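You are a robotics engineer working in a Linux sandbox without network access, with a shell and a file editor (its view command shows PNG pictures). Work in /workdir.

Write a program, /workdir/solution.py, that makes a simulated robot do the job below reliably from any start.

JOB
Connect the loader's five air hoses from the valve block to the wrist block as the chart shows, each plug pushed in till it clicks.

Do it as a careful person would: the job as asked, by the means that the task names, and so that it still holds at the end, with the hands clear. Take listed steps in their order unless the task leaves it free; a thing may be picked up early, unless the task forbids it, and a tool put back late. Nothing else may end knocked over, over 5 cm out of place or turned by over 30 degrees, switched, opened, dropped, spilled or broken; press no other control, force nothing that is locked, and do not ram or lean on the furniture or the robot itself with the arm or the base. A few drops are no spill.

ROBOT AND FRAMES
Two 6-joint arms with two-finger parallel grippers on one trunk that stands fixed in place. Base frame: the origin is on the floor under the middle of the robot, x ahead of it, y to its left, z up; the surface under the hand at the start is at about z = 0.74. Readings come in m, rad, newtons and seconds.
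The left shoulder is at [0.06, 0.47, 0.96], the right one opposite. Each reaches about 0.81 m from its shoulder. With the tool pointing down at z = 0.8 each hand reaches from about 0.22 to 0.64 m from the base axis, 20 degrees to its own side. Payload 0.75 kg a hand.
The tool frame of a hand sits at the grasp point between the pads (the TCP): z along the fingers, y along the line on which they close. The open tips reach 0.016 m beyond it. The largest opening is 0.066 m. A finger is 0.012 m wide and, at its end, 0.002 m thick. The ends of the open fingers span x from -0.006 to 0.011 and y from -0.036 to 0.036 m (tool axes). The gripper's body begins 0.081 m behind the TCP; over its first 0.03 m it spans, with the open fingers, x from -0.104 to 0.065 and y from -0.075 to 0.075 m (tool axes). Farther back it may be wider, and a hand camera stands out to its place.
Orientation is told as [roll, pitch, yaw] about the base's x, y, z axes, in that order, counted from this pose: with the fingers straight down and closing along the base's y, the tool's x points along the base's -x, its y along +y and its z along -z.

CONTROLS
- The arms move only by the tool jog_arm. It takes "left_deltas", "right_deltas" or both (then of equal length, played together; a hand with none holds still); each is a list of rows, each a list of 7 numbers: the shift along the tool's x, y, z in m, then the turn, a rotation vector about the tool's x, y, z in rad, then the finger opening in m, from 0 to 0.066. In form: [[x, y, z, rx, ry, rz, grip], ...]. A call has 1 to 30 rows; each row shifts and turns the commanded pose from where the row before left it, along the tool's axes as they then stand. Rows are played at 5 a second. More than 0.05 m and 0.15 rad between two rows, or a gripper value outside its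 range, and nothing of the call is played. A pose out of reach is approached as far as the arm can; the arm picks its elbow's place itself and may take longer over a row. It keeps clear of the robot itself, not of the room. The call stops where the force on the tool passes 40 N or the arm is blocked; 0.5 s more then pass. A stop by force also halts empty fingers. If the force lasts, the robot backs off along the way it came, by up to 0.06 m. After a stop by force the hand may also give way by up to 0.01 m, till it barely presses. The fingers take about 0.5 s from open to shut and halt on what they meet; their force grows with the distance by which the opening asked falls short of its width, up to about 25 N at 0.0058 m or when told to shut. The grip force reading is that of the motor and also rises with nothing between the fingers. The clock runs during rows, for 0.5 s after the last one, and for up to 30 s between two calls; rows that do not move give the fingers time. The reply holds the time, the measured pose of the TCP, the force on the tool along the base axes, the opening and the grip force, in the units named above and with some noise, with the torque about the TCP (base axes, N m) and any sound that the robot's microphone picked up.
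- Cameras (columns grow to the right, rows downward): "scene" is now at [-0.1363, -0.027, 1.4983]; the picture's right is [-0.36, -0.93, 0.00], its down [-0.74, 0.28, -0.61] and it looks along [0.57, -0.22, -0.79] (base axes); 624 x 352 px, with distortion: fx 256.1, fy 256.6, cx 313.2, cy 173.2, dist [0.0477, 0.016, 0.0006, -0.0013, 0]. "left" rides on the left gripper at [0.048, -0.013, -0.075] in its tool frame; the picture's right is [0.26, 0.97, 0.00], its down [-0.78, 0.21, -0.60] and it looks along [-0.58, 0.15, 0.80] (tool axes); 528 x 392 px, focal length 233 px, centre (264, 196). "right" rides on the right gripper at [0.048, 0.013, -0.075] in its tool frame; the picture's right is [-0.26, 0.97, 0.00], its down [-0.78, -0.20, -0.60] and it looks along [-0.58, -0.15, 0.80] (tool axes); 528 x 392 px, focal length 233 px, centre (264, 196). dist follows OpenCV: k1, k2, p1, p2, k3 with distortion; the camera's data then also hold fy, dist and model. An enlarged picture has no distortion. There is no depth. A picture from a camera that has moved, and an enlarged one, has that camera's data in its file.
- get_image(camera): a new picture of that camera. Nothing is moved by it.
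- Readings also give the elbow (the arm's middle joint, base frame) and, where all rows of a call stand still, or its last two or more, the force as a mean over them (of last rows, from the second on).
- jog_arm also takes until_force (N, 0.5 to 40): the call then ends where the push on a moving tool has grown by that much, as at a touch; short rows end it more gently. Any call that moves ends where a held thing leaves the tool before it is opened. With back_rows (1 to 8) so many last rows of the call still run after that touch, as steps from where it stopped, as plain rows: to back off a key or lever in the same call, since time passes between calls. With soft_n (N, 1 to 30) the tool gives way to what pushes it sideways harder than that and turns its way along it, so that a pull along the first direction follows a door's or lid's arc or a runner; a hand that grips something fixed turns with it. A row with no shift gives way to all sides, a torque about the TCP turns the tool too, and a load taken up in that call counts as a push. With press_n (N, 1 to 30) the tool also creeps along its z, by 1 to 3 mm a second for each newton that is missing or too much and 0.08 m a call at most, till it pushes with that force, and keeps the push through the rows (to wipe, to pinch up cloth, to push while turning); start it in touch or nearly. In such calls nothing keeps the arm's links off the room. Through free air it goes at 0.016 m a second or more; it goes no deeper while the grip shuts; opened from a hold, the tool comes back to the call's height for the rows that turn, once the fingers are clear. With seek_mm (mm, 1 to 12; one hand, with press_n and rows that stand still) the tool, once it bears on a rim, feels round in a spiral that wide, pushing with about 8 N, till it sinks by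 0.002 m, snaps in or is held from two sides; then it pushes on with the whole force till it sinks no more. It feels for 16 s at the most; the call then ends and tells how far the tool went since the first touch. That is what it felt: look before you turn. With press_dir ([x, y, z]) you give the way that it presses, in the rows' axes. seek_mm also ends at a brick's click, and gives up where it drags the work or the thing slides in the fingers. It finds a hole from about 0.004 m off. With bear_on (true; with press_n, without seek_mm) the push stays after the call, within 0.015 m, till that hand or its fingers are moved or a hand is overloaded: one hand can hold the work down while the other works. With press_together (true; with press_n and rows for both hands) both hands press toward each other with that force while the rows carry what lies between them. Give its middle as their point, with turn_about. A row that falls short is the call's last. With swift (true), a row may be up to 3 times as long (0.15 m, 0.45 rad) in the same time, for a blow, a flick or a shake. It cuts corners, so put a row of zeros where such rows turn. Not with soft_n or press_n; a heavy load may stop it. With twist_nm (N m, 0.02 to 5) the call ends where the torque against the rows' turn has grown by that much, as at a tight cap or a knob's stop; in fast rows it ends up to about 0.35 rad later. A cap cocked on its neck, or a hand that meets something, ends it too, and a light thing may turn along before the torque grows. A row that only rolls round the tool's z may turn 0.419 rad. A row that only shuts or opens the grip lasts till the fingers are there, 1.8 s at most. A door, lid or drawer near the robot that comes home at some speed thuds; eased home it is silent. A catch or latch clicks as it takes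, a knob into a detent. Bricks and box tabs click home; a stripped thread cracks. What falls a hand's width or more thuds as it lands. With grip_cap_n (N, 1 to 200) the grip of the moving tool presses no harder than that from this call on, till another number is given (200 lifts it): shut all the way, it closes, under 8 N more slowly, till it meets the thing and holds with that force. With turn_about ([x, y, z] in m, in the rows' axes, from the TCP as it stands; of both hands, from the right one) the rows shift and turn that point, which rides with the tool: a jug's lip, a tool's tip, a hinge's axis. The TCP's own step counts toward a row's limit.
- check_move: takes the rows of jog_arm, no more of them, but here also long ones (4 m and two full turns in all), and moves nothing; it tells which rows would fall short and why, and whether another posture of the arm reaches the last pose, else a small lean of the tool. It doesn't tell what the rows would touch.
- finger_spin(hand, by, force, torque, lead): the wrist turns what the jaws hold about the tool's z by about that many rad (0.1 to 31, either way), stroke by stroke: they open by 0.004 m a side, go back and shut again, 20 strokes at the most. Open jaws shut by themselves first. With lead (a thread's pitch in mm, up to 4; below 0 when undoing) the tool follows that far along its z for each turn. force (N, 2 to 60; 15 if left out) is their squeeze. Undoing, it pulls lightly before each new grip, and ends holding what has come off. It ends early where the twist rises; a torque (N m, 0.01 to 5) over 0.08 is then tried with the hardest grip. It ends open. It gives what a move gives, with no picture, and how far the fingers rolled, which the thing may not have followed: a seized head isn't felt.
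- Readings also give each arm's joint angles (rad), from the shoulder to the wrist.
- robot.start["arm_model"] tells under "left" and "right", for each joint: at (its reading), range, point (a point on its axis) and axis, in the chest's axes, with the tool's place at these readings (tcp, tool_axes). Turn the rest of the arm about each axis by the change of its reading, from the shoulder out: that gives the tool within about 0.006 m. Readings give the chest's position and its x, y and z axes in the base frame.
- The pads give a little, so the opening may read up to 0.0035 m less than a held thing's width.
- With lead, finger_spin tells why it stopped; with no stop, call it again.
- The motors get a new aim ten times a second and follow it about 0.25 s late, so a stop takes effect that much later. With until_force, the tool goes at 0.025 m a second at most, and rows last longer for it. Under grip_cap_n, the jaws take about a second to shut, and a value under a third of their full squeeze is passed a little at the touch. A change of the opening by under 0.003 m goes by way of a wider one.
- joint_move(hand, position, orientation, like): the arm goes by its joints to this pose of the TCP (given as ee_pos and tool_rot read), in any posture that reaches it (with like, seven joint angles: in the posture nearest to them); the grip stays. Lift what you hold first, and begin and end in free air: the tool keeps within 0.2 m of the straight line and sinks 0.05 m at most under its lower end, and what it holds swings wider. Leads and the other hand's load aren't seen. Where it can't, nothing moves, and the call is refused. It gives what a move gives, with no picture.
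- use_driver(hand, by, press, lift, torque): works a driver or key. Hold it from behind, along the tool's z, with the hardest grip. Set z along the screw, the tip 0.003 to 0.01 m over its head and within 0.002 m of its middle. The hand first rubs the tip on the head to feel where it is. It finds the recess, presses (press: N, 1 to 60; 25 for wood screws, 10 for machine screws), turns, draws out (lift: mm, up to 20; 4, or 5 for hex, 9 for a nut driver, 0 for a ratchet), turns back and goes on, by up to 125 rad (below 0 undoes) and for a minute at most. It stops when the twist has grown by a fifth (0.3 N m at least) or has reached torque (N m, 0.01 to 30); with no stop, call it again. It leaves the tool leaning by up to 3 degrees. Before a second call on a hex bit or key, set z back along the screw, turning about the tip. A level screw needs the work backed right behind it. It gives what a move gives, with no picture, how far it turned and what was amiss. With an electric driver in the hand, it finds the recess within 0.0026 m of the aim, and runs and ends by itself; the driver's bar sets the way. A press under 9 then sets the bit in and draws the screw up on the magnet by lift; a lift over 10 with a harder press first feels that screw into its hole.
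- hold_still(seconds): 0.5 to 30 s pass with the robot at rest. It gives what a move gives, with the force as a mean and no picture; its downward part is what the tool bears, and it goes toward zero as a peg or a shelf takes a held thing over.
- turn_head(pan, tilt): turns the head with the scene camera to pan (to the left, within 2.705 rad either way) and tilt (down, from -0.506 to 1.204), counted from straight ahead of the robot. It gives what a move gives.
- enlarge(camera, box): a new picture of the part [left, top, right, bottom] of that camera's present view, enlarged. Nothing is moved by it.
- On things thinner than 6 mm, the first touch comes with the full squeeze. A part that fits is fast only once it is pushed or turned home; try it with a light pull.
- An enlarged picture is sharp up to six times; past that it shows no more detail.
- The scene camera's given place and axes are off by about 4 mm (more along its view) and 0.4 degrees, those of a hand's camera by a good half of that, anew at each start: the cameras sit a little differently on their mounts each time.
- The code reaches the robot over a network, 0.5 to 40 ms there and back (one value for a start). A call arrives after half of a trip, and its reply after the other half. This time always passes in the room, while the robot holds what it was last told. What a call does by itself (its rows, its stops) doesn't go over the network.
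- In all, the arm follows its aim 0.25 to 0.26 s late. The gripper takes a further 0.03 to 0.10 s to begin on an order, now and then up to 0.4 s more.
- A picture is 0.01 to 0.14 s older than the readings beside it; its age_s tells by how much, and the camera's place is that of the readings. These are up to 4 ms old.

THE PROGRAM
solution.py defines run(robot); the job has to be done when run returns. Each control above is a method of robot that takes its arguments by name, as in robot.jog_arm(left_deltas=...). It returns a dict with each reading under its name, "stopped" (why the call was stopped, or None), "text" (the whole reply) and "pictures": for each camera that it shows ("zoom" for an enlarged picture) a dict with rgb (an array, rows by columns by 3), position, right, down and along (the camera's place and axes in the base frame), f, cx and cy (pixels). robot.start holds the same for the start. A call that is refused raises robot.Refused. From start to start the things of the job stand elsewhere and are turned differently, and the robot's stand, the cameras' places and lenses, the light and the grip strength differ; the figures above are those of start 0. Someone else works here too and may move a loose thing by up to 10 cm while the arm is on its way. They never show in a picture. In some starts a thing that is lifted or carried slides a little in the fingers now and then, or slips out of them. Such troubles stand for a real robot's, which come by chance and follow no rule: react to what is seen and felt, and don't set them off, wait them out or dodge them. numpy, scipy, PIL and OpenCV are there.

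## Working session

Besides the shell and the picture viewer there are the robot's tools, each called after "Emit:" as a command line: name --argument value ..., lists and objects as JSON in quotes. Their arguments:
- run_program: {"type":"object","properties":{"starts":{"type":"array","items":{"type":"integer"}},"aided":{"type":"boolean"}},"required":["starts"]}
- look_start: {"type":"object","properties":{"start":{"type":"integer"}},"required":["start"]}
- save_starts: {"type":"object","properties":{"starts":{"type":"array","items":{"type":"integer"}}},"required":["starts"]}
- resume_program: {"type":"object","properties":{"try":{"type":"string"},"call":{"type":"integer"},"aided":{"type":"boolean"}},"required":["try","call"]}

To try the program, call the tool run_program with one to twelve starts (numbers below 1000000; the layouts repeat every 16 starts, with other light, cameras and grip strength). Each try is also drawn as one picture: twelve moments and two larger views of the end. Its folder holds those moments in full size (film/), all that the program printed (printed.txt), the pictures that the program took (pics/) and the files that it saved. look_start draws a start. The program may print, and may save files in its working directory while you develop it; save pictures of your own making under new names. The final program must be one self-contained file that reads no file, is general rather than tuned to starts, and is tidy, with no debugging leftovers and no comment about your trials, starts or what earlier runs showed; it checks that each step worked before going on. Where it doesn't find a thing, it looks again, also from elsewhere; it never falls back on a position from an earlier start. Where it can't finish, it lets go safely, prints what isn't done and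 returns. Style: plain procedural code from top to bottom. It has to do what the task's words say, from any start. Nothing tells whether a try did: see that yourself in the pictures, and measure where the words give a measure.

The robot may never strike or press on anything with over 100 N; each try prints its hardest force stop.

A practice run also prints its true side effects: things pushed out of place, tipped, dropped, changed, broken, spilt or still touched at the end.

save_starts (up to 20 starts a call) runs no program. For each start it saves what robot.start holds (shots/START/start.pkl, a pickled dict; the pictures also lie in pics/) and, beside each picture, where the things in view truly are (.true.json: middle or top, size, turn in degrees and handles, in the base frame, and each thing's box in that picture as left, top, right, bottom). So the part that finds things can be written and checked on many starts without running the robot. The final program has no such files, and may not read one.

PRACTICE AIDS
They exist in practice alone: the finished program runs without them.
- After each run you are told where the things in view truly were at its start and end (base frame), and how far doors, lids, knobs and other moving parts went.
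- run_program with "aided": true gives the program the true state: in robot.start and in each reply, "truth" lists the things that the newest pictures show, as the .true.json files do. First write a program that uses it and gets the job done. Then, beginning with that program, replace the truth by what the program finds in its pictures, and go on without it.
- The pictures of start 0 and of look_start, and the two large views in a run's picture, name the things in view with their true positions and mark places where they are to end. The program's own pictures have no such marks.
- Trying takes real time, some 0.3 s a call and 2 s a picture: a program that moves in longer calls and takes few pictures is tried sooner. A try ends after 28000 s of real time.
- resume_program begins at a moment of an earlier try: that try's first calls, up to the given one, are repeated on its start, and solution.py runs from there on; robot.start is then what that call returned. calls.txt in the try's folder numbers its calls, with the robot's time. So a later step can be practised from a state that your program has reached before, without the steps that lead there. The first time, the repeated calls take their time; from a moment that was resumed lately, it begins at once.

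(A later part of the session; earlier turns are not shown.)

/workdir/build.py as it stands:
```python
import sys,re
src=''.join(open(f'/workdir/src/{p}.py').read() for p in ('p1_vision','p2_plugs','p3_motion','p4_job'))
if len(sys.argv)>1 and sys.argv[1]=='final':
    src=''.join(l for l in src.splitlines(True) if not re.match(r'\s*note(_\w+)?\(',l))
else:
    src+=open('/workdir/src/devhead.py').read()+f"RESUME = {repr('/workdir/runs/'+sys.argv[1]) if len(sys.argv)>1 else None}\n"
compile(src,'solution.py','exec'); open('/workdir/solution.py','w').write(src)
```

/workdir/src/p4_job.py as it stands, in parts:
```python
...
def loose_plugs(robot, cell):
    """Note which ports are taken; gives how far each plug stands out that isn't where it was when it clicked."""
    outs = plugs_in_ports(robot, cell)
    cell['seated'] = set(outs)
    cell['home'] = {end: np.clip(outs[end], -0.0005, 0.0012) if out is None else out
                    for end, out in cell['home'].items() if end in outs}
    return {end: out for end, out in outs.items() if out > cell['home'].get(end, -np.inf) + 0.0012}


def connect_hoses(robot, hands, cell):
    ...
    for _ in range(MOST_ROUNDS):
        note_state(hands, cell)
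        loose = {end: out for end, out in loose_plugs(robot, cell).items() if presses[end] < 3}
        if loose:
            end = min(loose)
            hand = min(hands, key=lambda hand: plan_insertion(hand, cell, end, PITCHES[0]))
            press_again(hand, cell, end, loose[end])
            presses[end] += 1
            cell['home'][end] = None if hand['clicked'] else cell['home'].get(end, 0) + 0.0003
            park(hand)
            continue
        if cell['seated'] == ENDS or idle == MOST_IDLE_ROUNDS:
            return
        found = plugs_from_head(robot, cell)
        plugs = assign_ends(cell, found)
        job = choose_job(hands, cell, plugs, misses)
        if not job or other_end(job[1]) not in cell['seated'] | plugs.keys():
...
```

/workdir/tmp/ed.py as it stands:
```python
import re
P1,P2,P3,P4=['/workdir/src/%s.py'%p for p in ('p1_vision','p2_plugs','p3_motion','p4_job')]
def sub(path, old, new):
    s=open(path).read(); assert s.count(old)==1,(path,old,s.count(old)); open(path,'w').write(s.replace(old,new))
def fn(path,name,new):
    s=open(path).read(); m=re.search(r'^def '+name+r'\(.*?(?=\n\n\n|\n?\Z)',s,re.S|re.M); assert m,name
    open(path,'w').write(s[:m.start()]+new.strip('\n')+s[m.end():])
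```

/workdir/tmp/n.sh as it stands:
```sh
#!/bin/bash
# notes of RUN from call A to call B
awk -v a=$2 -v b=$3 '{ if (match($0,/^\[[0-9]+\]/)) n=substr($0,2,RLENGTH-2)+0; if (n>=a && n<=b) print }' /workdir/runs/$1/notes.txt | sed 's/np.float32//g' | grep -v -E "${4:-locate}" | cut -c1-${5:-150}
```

```bash
cd /workdir; tmp/n.sh 038_start2000 0 150 'locate|ring|block|error' 100 | sed 's/ \+/ /g; s/ 0.01[0-9]* None$//' | cut -c1-70 | tr '\n' ';' | fold -w 3000
```

```text
[9] ports r0 0.2 y0 5.7 g0 -0.6 r1 0.9 y1 -0.1;[14] again ('green', 0) 0.5056 [ 1.167 1.826 -1.499];[20] push 2 [13.238 -0.017 -0.038] [-12.5 10.5 3.8];[21] push 4 [13.316 0.014 -0.114] [-13.7 10.1 4.5];[22] push 6 [13.713 -0.191 -0.314] [-14.8 9.2 3.9];[23] push 8 [13.838 -0.025 -0.238] [-14.6 6.9 4. ];[24] push 10 [14.114 -0.078 -0.312] [-15.3 4.8 4.2];[25] push 12 [14.213 0.146 -0.305] [-20.7 7. 2.8];[26] push 14 [14.411 -0.057 -0.205] [-27.1 11.5 2.9];[27] push 16 [14.786 0.213 -0.372] [-21.2 4.2 4.8];[28] eased [14.82 -0.941 -0.525] [-8.6 4.9 9.4];[34] ports r0 0.2 y0 5.7 g0 -1.1 r1 0.8 y1 -0.1;[39] again ('red', 0) 0.5784 [1.507 0.737 0.98 ];[45] push 2 [12.546 0.101 -0.07 ] [-12.1 7.7 4.6];[46] push 4 [12.647 0.2 -0.07 ] [-12.9 6. 4.9];[47] push 6 [12.651 0.554 -0.068] [-12.5 3. 5.1];[48] push 8 [12.798 0.655 -0.103] [-19.1 8.3 5.5];[49] push 10 [13.125 0.74 -0.134] [-16.3 2. 7.6];[50] push 12 [13.127 0.734 -0.14 ] [-23.3 8. 7.4];[51] push 14 [13.329 1.002 -0.236] [-26.9 11.4 8.8];[52] push 16 [13.856 1.092 0.034] [-25.6 6.7 6.6];[53] eased [13.868 0.237 0.013] [-10. 5.4 10.2];[59] ports r0 -0.5 y0 5.7 g0 -1.1 r1 0.9 y1 -0.1;[64] again ('red', 1) 0.522 [-0.763 -1.117 1.477];[70] push 2 [11.84 0.221 -0.165] [-10.1 -5.8 3.4];[71] push 4 [11.864 0.187 -0.183] [-10. -4. 2.3];[72] push 6 [11.962 0.281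 -0.171] [-15.8 -6.4 3.9];[73] push 8 [12.163 0.379 -0.171] [-12.9 -3.4 2. ];[74] push 10 [12.25 0.508 -0.245] [-18.1 -6.8 2.5];[75] push 12 [12.236 0.433 -0.244] [-20.5 -5.9 0.3];[76] push 14 [12.238 0.633 -0.144] [-20. -4.4 -0.3];[77] push 16 [12.657 0.867 -0.083] [-18.8 0.6 2.8];[78] eased [12.545 0.564 0.118] [-8.3 -5.6 4.4];[84] ports r0 -0.5 y0 5.7 g0 -1.1 r1 -0.3 y1 -0.2;[89] again ('yellow', 0) 0.565 [ 1.798 -0.442 -0.426];[95] push 2 [ 7.064 0.25 -0.074] [-11.7 8.4 4.4];[96] push 4 [ 7.339 0.482 -0.242] [-14.9 10.3 5.1];[97] push 6 [ 7.736 0.277 -0.142] [-17.7 9.9 5.4];[98] push 8 [ 9.794 0.59 -0.2 ] [-11.7 3.4 2.5];[99] HEARD snap;[99] push 10 [12.11 0.859 -0.165] [-19.8 9. 3.5] 0.0142 snap;[100] push 12 [12.442 0.88 -0.343] [-27. 12.8 6. ];[101] eased [12.134 0.219 -0.332] [-11. 9.1 7.6];[107] ports r0 -0.5 y0 0.5 g0 -1.0 r1 -0.3 y1 -0.1;[112] again ('yellow', 1) 0.5362 [-1.874 0.468 2.505];[118] push 2 [12.708 0.154 -0.133] [-9.2 -2.2 2.8];[119] push 4 [12.801 0.081 -0.133] [-12.4 -3.5 2.3];[120] push 6 [13.013 0.172 -0.223] [-10.5 -0.7 1.7];[121] push 8 [13.23 0.225 -0.294] [-14.9 -2.3 4. ];[122] push 10 [13.23 0.514 -0.261] [-19.3 -4.9 1.4];[123] push 12 [13.231 0.664 -0.251] [-19. -3.5 2.3];[124] push 14 [13.334 0.813 -0.361] [-19.1 -1.4 3. ];[125] push 16 [13.444 0.969 -0.351] [-24.7 -3. 0.7];[126] eased [13.672 0.52 -0.193] [-3.7 0.9 5.7];[132] ports r0 -0.5 y0 0.4 g0 -1.0 r1 -0.3 y1 -0.0;
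```

```bash
cd /workdir/tmp; cat > e44.py <<'EOF'
from ed import *
sub(P4,"np.clip(outs[end], -0.0005, 0.0012)","np.clip(outs[end], -0.0005, 0.0005)")
sub(P4,"cell['home'].get(end, 0) + 0.0003","cell['home'].get(end, 0) + 0.0004")
EOF
python3 e44.py; awk 'BEGIN{t=0}{d=$2-t; t=$2; if($4=="jog_arm") printf "%.1f ",d; else if ($4=="enlarge") {printf "e "; if(p=="enlarge"&&pp=="enlarge"&&ppp=="enlarge") printf "\n%s: ",$1} else printf "%s ",substr($4,1,1); ppp=pp; pp=p; p=$4}' ../runs/033_start2003/calls.txt
```

```text
2.4 2.1 t g e e e e 
8: 2.9 g 1.2 2.7 2.4 g 2.4 e e e e 
19: c 2.9 1.2 e c 1.3 e 1.9 0.9 0.7 0.7 0.7 0.7 1.3 1.3 e 2.0 3.1 g 1.8 1.1 e 1.6 0.9 0.9 e 1.3 0.7 0.7 1.0 0.9 0.7 1.1 1.1 1.1 1.1 1.3 1.4 2.1 2.1 1.5 0.9 2.7 e e e e 
66: c 2.9 1.1 e c 1.3 e 1.9 0.9 0.7 0.8 0.7 1.3 1.3 e 2.0 3.1 g 2.1 0.9 e 1.7 1.1 0.7 e 1.4 0.9 0.7 0.7 0.7 0.7 1.1 1.1 1.1 1.2 1.1 1.1 1.5 2.4 1.5 0.9 2.3 e e e e 
112: c 2.5 1.1 e c 1.3 e 1.8 0.9 0.7 0.7 0.8 0.7 0.7 1.3 1.3 e 2.0 2.5 g 2.0 1.3 e 1.6 0.9 0.9 e 1.4 0.7 0.7 0.7 0.7 0.8 1.1 1.1 1.3 1.2 1.3 1.3 2.3 1.4 1.5 1.0 2.7 e e e e 
160: c 2.7 1.2 e c 1.4 e 1.9 1.1 0.7 0.7 0.7 0.8 0.7 1.3 1.3 e 2.1 2.9 g 2.0 1.1 e 1.4 1.1 0.9 e 1.2 0.7 0.9 0.7 0.7 0.7 1.1 1.3 1.2 1.1 1.1 1.3 1.9 1.3 1.5 0.9 2.5 e e e e 
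208: c 2.7 1.2 e c 1.3 e 1.9 1.0 0.7 0.7 0.7 0.7 0.7 1.3 1.4 e 2.0 3.1 g 1.9 0.9 e 1.7 1.1 0.9 e 1.1 0.7 0.7 0.7 0.7 0.7 1.2 1.1 1.1 1.1 0.9 1.1 1.3 2.2 1.5 0.9 1.9 e e e e 
256: c 3.1 1.1 e c 1.6 e 2.0 0.9 0.7 0.7 0.7 0.7 1.3 1.3 e 2.1 3.4 g 2.2 0.9 e 1.3 1.2 0.9 e 1.3 0.9 0.7 0.7 0.7 0.7 1.3 1.3 1.4 1.3 1.3 1.3 1.5 3.1 1.3 1.5 1.1 3.1 e e e e 
304: c 2.9 0.9 e c 1.6 e 1.7 0.7 0.7 0.7 0.7 0.8 0.7 0.8 0.7 1.3 1.3 e 1.8 3.4 g 2.0 1.2 e 1.5 0.9 0.9 e 1.3 0.7 0.7 0.8 0.7 0.7 1.3 1.3 1.3 1.3 1.3 1.3 1.4 1.4 1.3 1.5 0.9 2.9 e e e e 
355: c 3.1 1.1 e c 1.3 e 1.8 0.9 0.7 0.9 0.7 0.7 0.7 1.3 1.4 e 1.9 3.3 g 2.0 0.9 e 1.4 1.1 1.0 e 1.0 0.7 0.7 0.7 0.9 0.7 1.1 1.1 1.1 1.1 1.1 1.1 1.8 2.1 1.5 0.9 2.3 e e e e 
403: c c c c c c 2.9 0.9 e c c c c c c c c 1.5 e 1.3 0.8 0.7 0.7 0.7 0.7 1.3 1.3 e 2.2 3.3 g 1.8 1.1 e 1.3 0.9 0.9 e 1.2 0.8 0.7 0.7 0.7 0.7 1.1 1.1 1.1 1.1 1.2 1.1 1.9 1.1 1.5 0.9 2.3 e e e e 
462: c 3.1 1.1 e c 1.4 e 1.8 0.9 0.7 0.7 0.7 0.7 1.3 1.4 e 1.9 3.5 g 2.1 1.1 e 1.6 1.1 0.9 e 1.1 0.7 1.0 0.7 0.7 0.7 1.1 1.1 1.1 1.1 1.1 1.2 1.9 2.1 1.5 0.9 2.5 e e e e 
509: 
```

```bash
cd /workdir && python3 build.py final && python3 tmp/lint.py; awk 'length>120' solution.py | head; grep -n "note\|pickle\|truth" solution.py | head; wc -l solution.py; python3 -c "import ast;ast.parse(open('solution.py').read())"
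```

```text
   nodoc unit   nodoc rotation   nodoc rotation_vector   nodoc project   nodoc blur   nodoc brassiness   nodoc texture   nodoc port_place   nodoc other_end   nodoc same_plug   nodoc reading   nodoc set_grip   nodoc holds_plug   nodoc held_view   nodoc places_around   nodoc run
undefined {'misfit', 'refusal', 'ridge'}
1441 solution.py
```

```bash
cd /workdir && sed -n 1,480p solution.py
```

```text
"""Connect the loader's five air hoses from the valve block to the wrist block as the chart shows.

A plug's frame has x along its nose and its origin in the middle of its hexagon. A block's frame has x into its
ports and its origin at the mouth of the middle port. Lengths are in m, angles in rad, forces in N.
"""
from collections import Counter
from itertools import combinations

import cv2
import numpy as np
from scipy.optimize import least_squares, linear_sum_assignment
from scipy.spatial.transform import Rotation

UP = np.array([0.0, 0.0, 1.0])
TOOL_DOWN = np.diag([-1.0, 1.0, -1.0])
HANDS = ('left', 'right')
BLOCK_NAMES = ('valve', 'wrist')
COLOURS = ('blue', 'red', 'yellow', 'green', 'white')
ENDS = {(colour, side) for colour in COLOURS for side in (0, 1)}

TABLE_Z = 0.74
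NEAR_EDGE = 0.23
PORT_Z = 0.785
PORT_PITCH = 0.044
BLOCK_TOP = 0.0355
RING_RADIUS = 0.00896
FACE_RES = 0.0005

HEX_RADIUS = 0.00852
HEX_HALF = 0.0133
NOSE_RADIUS = 0.00335
NOSE_TIP = 0.0259
FERRULE_RADII = (0.0053, 0.00435)
FERRULE_END = -0.0206
HOME_DEPTH = NOSE_TIP - HEX_HALF
HOSE_RADIUS = 0.003
HOSE_LENGTH = 0.42
LYING_Z = TABLE_Z + 0.0076

JOINTS = [0, 1, 3, 4, 5, 6]
JOINT_STIFFNESS = np.array([77.0, 240.0, 210.0, 46.0, 95.0, 30.0])
FULL_STRETCH = 0.59
WIDE_OPEN = 0.066
HALF_OPEN = 0.036
FINGER_TIP = 0.016
USUAL_HOLD = np.array([-0.003, 0, 0.015])
HOVER = 0.055
PITCHES = np.radians([26, 20, 14])
LANDINGS = {0: 0.02, 0.012: 0.021, -0.012: 0.021, 0.032: 0.011, -0.026: 0.014, 0.042: 0.011, -0.04: 0.012}
SETTLING_PUSH = 16
HARDEST_PUSH = 24
MOST_MISSES = 3
MOST_ROUNDS = 50
MOST_IDLE_ROUNDS = 5


# ---------------------------------------------------------------- geometry and pictures

def unit(vector):
    return np.asarray(vector, float) / np.linalg.norm(vector)


def rotation(vector):
    return cv2.Rodrigues(np.asarray(vector, float))[0]


def rotation_vector(matrix):
    skew = np.array([matrix[2, 1] - matrix[1, 2], matrix[0, 2] - matrix[2, 0], matrix[1, 0] - matrix[0, 1]]) / 2
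    return skew if np.linalg.norm(skew) < 1e-3 and np.trace(matrix) > 0 else cv2.Rodrigues(matrix)[0].ravel()


def frame_along(axis, roll=0.0):
    """A frame with x along the axis and y level, then rolled about x."""
    side = unit(np.cross(UP, axis))
    return np.c_[unit(axis), side, np.cross(unit(axis), side)] @ rotation([roll, 0, 0])


def project(view, points):
    rays = np.asarray(points) - view['position']
    depth = np.maximum(rays @ view['along'], 1e-3)
    return np.stack([view['f'] * (rays @ view['right']) / depth + view['cx'],
                     view['f'] * (rays @ view['down']) / depth + view['cy']], -1)


def corrected(view, error, pivot):
    """The view with its camera turned about the pivot by error[3:] and shifted by error[:3]."""
    turn = rotation(error[3:])
    axes = {name: turn @ view[name] for name in ('right', 'down', 'along')}
    return {**view, **axes, 'position': pivot + turn @ (view['position'] - pivot) + error[:3]}


def rectify(view, origin, across, down, width, height, res):
    """The picture on a plane: pixel (i, j) shows the point origin + res * (i * across + j * down)."""
    lens = np.array([[view['f'], 0, view['cx'] - 0.5], [0, view['f'], view['cy'] - 0.5], [0, 0, 1]])
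    axes = np.array([view['right'], view['down'], view['along']])
    mapping = lens @ axes @ np.c_[across * res, down * res, origin - view['position']]
    return cv2.warpPerspective(view['rgb'].astype(np.float32), mapping, (width, height),
                               flags=cv2.INTER_LINEAR | cv2.WARP_INVERSE_MAP)


def sample(image, pixels):
    """Values at a grid of (column, row) places."""
    return cv2.remap(image, pixels.astype(np.float32), None, cv2.INTER_LINEAR)


def blur(image, sigma):
    return cv2.GaussianBlur(image, (0, 0), sigma)


def ramp(value, zero, one):
    """A straight rise from 0 to 1 between two values, level beyond them."""
    return np.clip((value - zero) / (one - zero), 0, 1)


def vertex(before, at, after):
    """Where the parabola through three neighbouring values has its top."""
    return np.clip(0.5 * (before - after) / np.minimum(before - 2 * at + after, -1e-9), -1, 1)


def peak(score):
    """Column, row and height of the highest point; the height is -1 where that lies on the border."""
    j, i = np.unravel_index(score.argmax(), score.shape)
    if 0 < i < score.shape[1] - 1 and 0 < j < score.shape[0] - 1:
        return i + vertex(*score[j, i - 1:i + 2]), j + vertex(*score[j - 1:j + 2, i]), float(score[j, i])
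    return i, j, -1.0


def mat_colour(view):
    """Log colour of the green mat, which every other colour is judged against; None if too little of it shows."""
    logs = np.log(blur(view['rgb'].astype(np.float32), 1.5)[::3, ::3].reshape(-1, 3) + 4)
    tint = (logs[:, 0] + logs[:, 2]) / 2 - logs[:, 1]
    mat = logs[(tint > -0.42) & (tint < -0.09) & (logs[:, 1] > np.log(45)) & (np.abs(logs[:, 0] - logs[:, 2]) < 0.45)]
    if len(mat) < 200:
        return None
    return (np.median(mat - mat[:, 1:2], 0) + np.median(mat[:, 1])).astype(np.float32)


def colour_maps(image, mat):
    """How far each pixel is of each hose colour, of brass and of the mat, from 0 to 1."""
    logs = np.log(image + 4) - mat
    red, blue = logs[..., 0] - logs[..., 1], logs[..., 2] - logs[..., 1]
    lit = ramp(logs.max(-1), -1.6, -1.2)
    warm = ramp(red, 0.08, 0.2) * ramp(red, 0.8, 0.6) * lit
    return {'blue': ramp(blue - red, 0.35, 0.75) * ramp(blue, 0.15, 0.4) * lit,
            'red': ramp(red, 0.6, 0.95) * lit,
            'yellow': warm * ramp(blue, -0.5, -0.85),
            'green': ramp(red, -0.17, -0.36) * ramp(blue, -0.08, -0.25) * lit,
            'white': ramp(red, 0.06, 0.15) * ramp(np.hypot(red - 0.21, blue - 0.08), 0.25, 0.15)
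            * ramp(logs[..., 1], -0.55, -0.2),
            'brass': warm * ramp(blue, -0.05, -0.2) * ramp(blue, -1.0, -0.7),
            'mat': ramp(np.hypot(red, blue), 0.2, 0.12) * lit}


# ---------------------------------------------------------------- the blocks

def brassiness(image):
    image = image + 12
    return np.log(np.minimum(image[..., 0], 1.3 * image[..., 1]) / image[..., 2])


def ring_score(image, res):
    """Correlation of a rectified face with a port's brass ring."""
    steps = np.arange(-int(0.015 / res), int(0.015 / res) + 1) * res
    radius = np.hypot(*np.meshgrid(steps, steps))
    inside = (radius > 0.005) & (radius < 0.0145)
    ring = np.exp(-0.5 * ((radius - RING_RADIUS) / 0.0013) ** 2)
    ring = unit((ring - ring[inside].mean()) * inside).astype(np.float32)
    disc = (inside / inside.sum()).astype(np.float32)
    brass = brassiness(image)
    spread = np.maximum(cv2.filter2D(brass * brass, -1, disc) - cv2.filter2D(brass, -1, disc) ** 2, 0)
    return cv2.filter2D(brass, -1, ring) / np.sqrt((spread + 0.03 ** 2) * inside.sum())


def find_port_rows(view, middle):
    """The two best rows of five rings around a point, from left to right, as (score, centre, yaw)."""
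    res, found, rows = 0.001, [], []
    for yaw in np.radians(np.arange(-12, 12.1, 1.5)):
        ahead, left, _ = rotation(UP * yaw).T
        origin = np.r_[middle[:2], PORT_Z] + 0.2 * ahead + 0.5 * left
        rings = cv2.dilate(ring_score(rectify(view, origin, -left, -ahead, 1000, 400, res), res), np.ones((3, 3)))
        five = np.array([np.roll(rings, round(k * PORT_PITCH / res), 1) for k in range(-2, 3)])
        score = (five.mean(0) + five.min(0)) / 2
        for _ in range(3):
            j, i = np.unravel_index(score.argmax(), score.shape)
            found.append((score[j, i], origin - res * (i * left + j * ahead), yaw))
            score[:, max(0, i - 200):i + 200] = -1
    for row in sorted(found, key=lambda row: -row[0]):
        if all(np.linalg.norm(row[1] - other[1]) > 0.2 for other in rows):
            rows.append(row)
    return sorted(rows[:2], key=lambda row: -row[1][1])


def block_faces(block):
    """The planes of the front and of the top, as rectify takes them."""
    ahead, left, _ = block['frame'].T
    corner = block['centre'] + 0.14 * left
    return [(corner + 0.06 * UP, -left, -UP, 560, 240, FACE_RES),
            (corner + 0.07 * ahead + BLOCK_TOP * UP, -left, -ahead, 560, 180, FACE_RES)]


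def texture(image):
    grey = np.log(image[..., :2].mean(2) + 20)
    return blur(grey, 1.2) - blur(grey, 5)


def measure_block(view, centre, yaw):
    """A block's frame from its five rings, with patches of its lettering to know it by; None without the rings."""
    places = np.arange(2, -3, -1)
    for _ in range(3):
        left, rings, scores = rotation(UP * yaw)[:, 1], [], []
        for place in places:
            origin = centre + left * (place * PORT_PITCH + 0.025) + UP * 0.025
            face = rectify(view, origin, -left, -UP, 101, 101, FACE_RES)
            i, j, score = peak(ring_score(face, FACE_RES)[34:67, 34:67])
            ray = origin - FACE_RES * ((i + 34) * left + (j + 34) * UP) - view['position']
            rings.append(view['position'] + ray * (PORT_Z - view['position'][2]) / ray[2])
            scores.append(score)
        centre, step = np.mean(rings, 0), places @ np.array(rings) / 10
        yaw = np.arctan2(-step[0], step[1])
        view = {**view, 'position': centre + (view['position'] - centre) * PORT_PITCH / np.linalg.norm(step)}
    if min(scores) < 0.4 or abs(np.linalg.norm(step) - PORT_PITCH) > 0.0005:
        return None
    block = {'centre': centre, 'frame': rotation(UP * yaw), 'patches': []}
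    columns = 280 - 88 * places
    front = ([(i, 120, 26, 26) for i in columns] + [(i + d, 76, 22, 18) for i in columns for d in (-14, 14)]
             + [(i, 170, 24, 16) for i in 280 + 36 * places])
    top = [(i + d, 112, 22, 22) for i in columns for d in (-14, 14)] + [(i, 66, 26, 18) for i in 280 + 40 * places]
    pictures = [rectify(view, *face) for face in block_faces(block)]
    for picture, boxes in zip(pictures, (front, top)):
        fine = texture(picture)
        block['patches'].append([(i, j, fine[j - h:j + h + 1, i - w:i + w + 1].copy()) for i, j, w, h in boxes])
    block['labels'] = [lettering(pictures[1][86:136, i - 44:i + 45]) for i in columns]
    return block


def port_place(block, port):
    return block['centre'] + block['frame'][:, 1] * (2 - port) * PORT_PITCH


def other_end(end):
    return end[0], 1 - end[1]


def mouth_of(cell, end):
    """The mouth of the port that the chart gives for an end."""
    return port_place(cell['blocks'][end[1]], cell['chart'][end[0]][end[1]])


def match_patches(view, block, reach):
    """Pairs of a point on the block and the pixel where the view shows it."""
    pairs = []
    for face, patches in zip(block_faces(block), block['patches']):
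        origin, across, down = face[:3]
        fine = np.pad(texture(rectify(view, *face)), reach)
        for i, j, patch in patches:
            h, w = patch.shape[0] // 2, patch.shape[1] // 2
            window = fine[j - h:j + h + 1 + 2 * reach, i - w:i + w + 1 + 2 * reach]
            di, dj, score = peak(cv2.matchTemplate(window, patch, cv2.TM_CCOEFF_NORMED))
            if score > 0.6:
                point = origin + FACE_RES * (i * across + j * down)
                pairs.append((point, project(view, point + FACE_RES * ((di - reach) * across + (dj - reach) * down))))
    return pairs


def locate_hand(view, blocks, tcp):
    """The shift and turn that make a hand camera's view agree with the blocks; None if too little of them shows."""
    error = np.zeros(6)
    for reach in (40, 12, 5):
        pairs = [pair for block in blocks for pair in match_patches(corrected(view, error, tcp), block, reach)]
        if len(pairs) < 6:
            return None
        points, pixels = map(np.array, zip(*pairs))
        weights = np.linalg.norm(points - view['position'], axis=1)[:, None] / view['f'] / 0.0003

        def misfit(trial):
            misses = (project(corrected(view, trial, tcp), points) - pixels) * weights
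            return np.r_[misses.ravel(), trial / np.repeat([0.01, 0.06], 3)]

        for scale in (10, 3, 1) if reach > 10 else (1,):
            error = least_squares(misfit, error, loss='cauchy', f_scale=scale, x_scale=np.repeat([0.001, 0.01], 3)).x
    agreeing = np.sum(np.hypot(*misfit(error)[:-6].reshape(-1, 2).T) < 3)
    return error if agreeing >= 9 else None


# ---------------------------------------------------------------- the chart

def lettering(image):
    """The shape of the word or digit in a picture, light or dark, as a unit vector."""
    grey = image.mean(2)
    ink = np.abs(grey - np.median(grey))
    _, parts, boxes, _ = cv2.connectedComponentsWithStats((ink > 0.45 * np.percentile(ink, 98)).astype(np.uint8))
    letters = [k for k, (_, top, _, height, _) in enumerate(boxes) if 0 < top < len(ink) - height and height > 10]
    if not letters:
        return np.zeros(48 * 20)
    i, j, w, h = cv2.boundingRect(np.isin(parts, letters).astype(np.uint8))
    shape = blur(cv2.resize(ink[j:j + h, i:i + w], (48, 20), interpolation=cv2.INTER_AREA), 1.0).ravel()
    return unit(shape - shape.mean())


def find_bars(image, mat):
    """Left and right end of the chart's bar of each colour but white, in pixels; None if one is missing."""
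    maps, bars = colour_maps(image, mat), {}
    for colour in COLOURS[:4]:
        mask = cv2.morphologyEx((maps[colour] > 0.5).astype(np.uint8), cv2.MORPH_CLOSE, np.ones((1, 9)))
        outlines = [cv2.convexHull(outline) for outline in cv2.findContours(mask, cv2.RETR_EXTERNAL, 1)[0]]
        for outline in sorted(outlines, key=cv2.contourArea, reverse=True):
            sides = sorted(cv2.minAreaRect(outline)[1])
            if sides[0] > 6 and 4 < sides[1] / sides[0] < 14 and cv2.contourArea(outline) > 0.8 * np.prod(sides):
                pixels = np.argwhere(cv2.fillConvexPoly(np.zeros_like(mask), outline, 1))[:, ::-1]
                middle = pixels.mean(0)
                along = np.linalg.eigh(np.cov(pixels.T))[1][:, 1]
                half = np.sqrt(3) * np.std(pixels @ along) * along * np.sign(along[0])
                bars[colour] = np.array([middle - half, middle + half])
                break
    return bars if len(bars) == 4 else None


def read_chart(view, mat, blocks, middle):
    """For each colour, its port on the valve block and on the wrist block; None if the chart can't be read."""
    left = blocks[0]['frame'][:, 1]
    image = rectify(view, middle + 0.3 * left + 0.2 * UP, -left, -UP, 800, 530, 0.00075)
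    bars = find_bars(image, mat)
    if bars is None:
        return None
    order = sorted(bars, key=lambda colour: bars[colour][:, 1].mean())
    ends = np.concatenate([bars[colour] for colour in order])
    readings = []
    for white in range(5):
        upright = np.array([(x, 75 + 50 * row) for row in range(5) if row != white for x in (100, 400)], float)
        mapping = cv2.findHomography(ends, upright)[0]
        if mapping is None or np.abs(cv2.perspectiveTransform(ends[None], mapping) - upright).max() > 5:
            continue
        sheet = cv2.warpPerspective(image, mapping, (560, 350))
        likeness, ports = 0, []
        for block, columns in zip(blocks, (slice(25, 92), slice(410, 555))):
            words = [lettering(sheet[50 + 50 * row:100 + 50 * row, columns]) for row in range(5)]
            match = np.array(words) @ np.array(block['labels']).T
            rows, chosen = linear_sum_assignment(-match)
            likeness += match[rows, chosen].mean() / 2
            ports.append(chosen.tolist())
        readings.append((likeness, dict(zip(order[:white] + ['white'] + order[white:], zip(*ports)))))
    likeness, chart = max(readings, key=lambda reading: reading[0], default=(0, None))
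    return chart if likeness > 0.6 else None


# ---------------------------------------------------------------- plugs and rings

def table_maps(views, mat, middle, size):
    """Colour maps of a patch of the table from above, a pixel a mm with columns along x and rows along y.

    Under (colour, 'gap') is each point's distance from the nearest thing of that colour.
    """
    origin = np.r_[middle[:2] - np.array(size) / 2, LYING_Z]
    width, height = (round(1000 * side) for side in size)
    image = np.max([rectify(view, origin, *np.eye(3)[:2], width, height, 0.001) for view in views], 0)
    maps = {**colour_maps(blur(image, 0.6), mat), 'origin': origin[:2]}
    for colour in COLOURS:
        solid = cv2.morphologyEx((maps[colour] > 0.5).astype(np.uint8), cv2.MORPH_OPEN, np.ones((3, 3)))
        maps[colour, 'gap'] = np.minimum(cv2.distanceTransform(1 - solid, cv2.DIST_L2, 5), 100) / 1000
    return maps


def values_at(maps, name, centres, headings=0.0, along=0, across=0):
    """A map's values at the points (along, across), in mm, from each centre with its heading; a row for each."""
    x, y = [grid.ravel() / 1000 for grid in np.meshgrid(along, across)]
    cos, sin = np.cos(np.atleast_1d(headings))[:, None], np.sin(np.atleast_1d(headings))[:, None]
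    points = np.atleast_2d(centres)[:, None, :2] + np.stack([cos * x - sin * y, sin * x + cos * y], -1)
    return sample(maps[name], 1000 * (points - maps['origin']))


def cover(maps, name, centres, headings, along, across):
    """The mean of a map over a grid of points around each centre."""
    return values_at(maps, name, centres, headings, along, across).mean(1)


def find_plugs(maps, colour):
    """The plugs of a colour that lie on the table: thick bars with brass at both ends and a hose behind."""
    thick = blur(maps[colour], 5) - blur(maps[colour], 15)
    tops = (thick > 0.36) & (thick == cv2.dilate(thick, np.ones((15, 15))))
    shifts = np.arange(-0.006, 0.0061, 0.001)
    dx, dy, headings = [grid.ravel() for grid in np.meshgrid(shifts, shifts, np.radians(np.arange(0, 360, 4)))]
    plugs = []
    for j, i in sorted(np.argwhere(tops), key=lambda top: -thick[tuple(top)])[:8]:
        centres = maps['origin'] + np.array([i, j]) / 1000 + np.c_[dx, dy]
        body = cover(maps, colour, centres, headings, (-11, -6, 0, 6, 11), (-6, -2, 2, 6))
        around = (cover(maps, colour, centres, headings, (-10, 0, 10), (-12, 12))
                  + cover(maps, colour, centres, headings, (-18, 18), (-8, 8))) / 2
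        ferrule = cover(maps, 'brass', centres, headings, (-19, -17), (-2, 0, 2))
        nose = cover(maps, 'brass', centres, headings, (19, 22), (-1, 1))
        hose = (cover(maps, colour, centres, headings, (-26, -29, -32, -36), (-1, 1))
                - cover(maps, colour, centres, headings, (29, 32, 36), (-1, 1)))
        score = 0.5 * body - 0.4 * around + 0.15 * ferrule + 0.1 * nose + 0.25 * hose
        k = score.argmax()
        if score[k] < 0.55 or body[k] < 0.55 or ferrule[k] + nose[k] < 0.5 or hose[k] < 0.2:
            continue
        plugs.append({'colour': colour, 'centre': np.r_[centres[k], LYING_Z], 'frame': rotation(UP * headings[k]),
                      'score': score[k]})
    return sorted(plugs, key=lambda plug: -plug['score'])[:2]


def same_plug(plug, other):
    return plug['colour'] == other['colour'] and np.linalg.norm((plug['centre'] - other['centre'])[:2]) < 0.03


def find_hose(maps, colour):
    """Points along a hose, its heading at each, and how far each lies from the hoses of other colours."""
    thin = blur(maps[colour], 1.5) - blur(maps[colour], 6)
    centres = maps['origin'] + np.argwhere(thin[::2, ::2] > 0.4)[:1000, ::-1] * 0.002
    if len(centres) == 0:
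        return np.zeros((0, 3)), np.zeros(0), np.zeros(0)
    turns = np.radians(np.arange(0, 180, 6))
    fits = np.array([cover(maps, colour, centres, turn, (-14, -9, -4, 0, 4, 9, 14), (-1.5, 0, 1.5))
                     - cover(maps, colour, centres, turn, (-9, 0, 9), (-9, -6, 6, 9)) for turn in turns])
    centres, headings = centres[fits.max(0) > 0.85], turns[fits.argmax(0)][fits.max(0) > 0.85]
    if len(centres) == 0:
        return np.zeros((0, 3)), np.zeros(0), np.zeros(0)
    gaps = np.min([values_at(maps, (other, 'gap'), centres, headings, (-6, 0, 6)).min(1)
                   for other in COLOURS if other != colour], 0)
    return np.c_[centres, np.full(len(centres), LYING_Z)], headings, gaps


def plug_edges(eye):
    """Points on the edges of a plug that show from the eye, and the edges' directions, in the plug's frame."""
    ahead, angles = np.array([1.0, 0, 0]), np.arange(6) * np.pi / 3
    corners = HEX_RADIUS * np.c_[np.zeros(6), np.cos(angles), np.sin(angles)]
    normals = np.c_[np.zeros(6), np.cos(angles + np.pi / 6), np.sin(angles + np.pi / 6)]
    flat = HEX_RADIUS * np.cos(np.pi / 6)
    facing, end, side = normals @ eye > flat, HEX_HALF * ahead, unit(np.cross(ahead, eye))
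    dome = (NOSE_TIP - NOSE_RADIUS) * ahead
    lines = [(corners[k] - end, corners[k] + end, 10) for k in range(6) if facing[k] or facing[k - 1]]
    for sign in (-1, 1):
        lines += [(corners[k] + sign * end, corners[k - 5] + sign * end, 5)
                  for k in range(6) if facing[k] or sign * eye[0] > HEX_HALF]
        lines.append((end + sign * NOSE_RADIUS * side, dome + sign * NOSE_RADIUS * side, 5))
        lines.append((sign * FERRULE_RADII[0] * side - end, sign * FERRULE_RADII[1] * side + FERRULE_END * ahead, 4))
    edges = [(a + (b - a) * (k + 1) / (count + 1), unit(b - a)) for a, b, count in lines for k in range(count)]
    forward = unit(np.cross(eye - dome, side))
    for centre, radius, out in ((dome, NOSE_RADIUS, forward * np.sign(forward[0])),
                                (-end, FERRULE_RADII[0], np.cross(side, ahead))):
        edges += [(centre + radius * (out * np.cos(t) + side * np.sin(t)), side * np.cos(t) - out * np.sin(t))
                  for t in np.linspace(-1.3, 1.3, 9)]
    points, directions = map(np.array, zip(*edges))
    rays = (eye - points) / np.linalg.norm(eye - points, axis=1)[:, None]
    sight = points[:, None] + rays[:, None] * np.arange(0.001, 0.04, 0.001)[:, None]
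    x, radius = sight[..., 0], np.hypot(sight[..., 1], sight[..., 2])
    in_body = (np.abs(x) < HEX_HALF) & ((sight @ normals.T).max(2) < flat - 0.0001)
    in_rear = (x < -HEX_HALF) & (radius < np.where(x > FERRULE_END, FERRULE_RADII[1] - 0.0002, HOSE_RADIUS + 0.0005))
    in_nose = (x > HEX_HALF) & (x < NOSE_TIP - 0.001) & (radius < NOSE_RADIUS - 0.0006)
    shown = ~(in_body | in_rear | in_nose).any(1)
    return points[shown], directions[shown]


def outline(view, centre, frame):
    """A plug's edge points in its own frame, their pixels and normals in the view, and the pixels in a mm."""
    points, directions = plug_edges(frame.T @ (view['position'] - centre))
    pixels = project(view, centre + points @ frame.T)
    along = project(view, centre + (points + 1e-4 * directions) @ frame.T) - pixels
    normals = along[:, ::-1] * [1, -1] / np.linalg.norm(along, axis=1)[:, None]
    return points, pixels, normals, 0.001 * view['f'] / ((centre - view['position']) @ view['along'])


def picture_slopes(view, sigma):
    """How the log of each colour changes along the columns and along the rows."""
    logs = blur(np.log(view['rgb'].astype(np.float32) + 20), sigma)
    return [cv2.Sobel(logs, -1, *order, scale=1 / 8) for order in ((1, 0), (0, 1))]


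def edge_strength(slopes, places, normals):
    """From 0 to 1, how sharply the picture changes along each normal, at a row of places for each."""
    change = sum(sample(slopes[k], places - 0.5) * normals[:, k, None, None] for k in (0, 1))
    return 1 - 0.04 / (np.linalg.norm(change, axis=2) + 0.04)


def slide_to_edges(view, slopes, centre, frame):
    """The centre, up to 6 mm across the view, at which a plug's outline covers the most edges."""
    _, pixels, normals, pixels_per_mm = outline(view, centre, frame)
    steps = np.arange(-6, 6.1, 0.4)
    shifts = np.stack(np.meshgrid(steps, steps), -1).reshape(-1, 2)
    right, down = shifts[edge_strength(slopes, pixels[:, None] + shifts * pixels_per_mm, normals).mean(0).argmax()]
    return centre + 0.001 * (right * view['right'] + down * view['down'])
```

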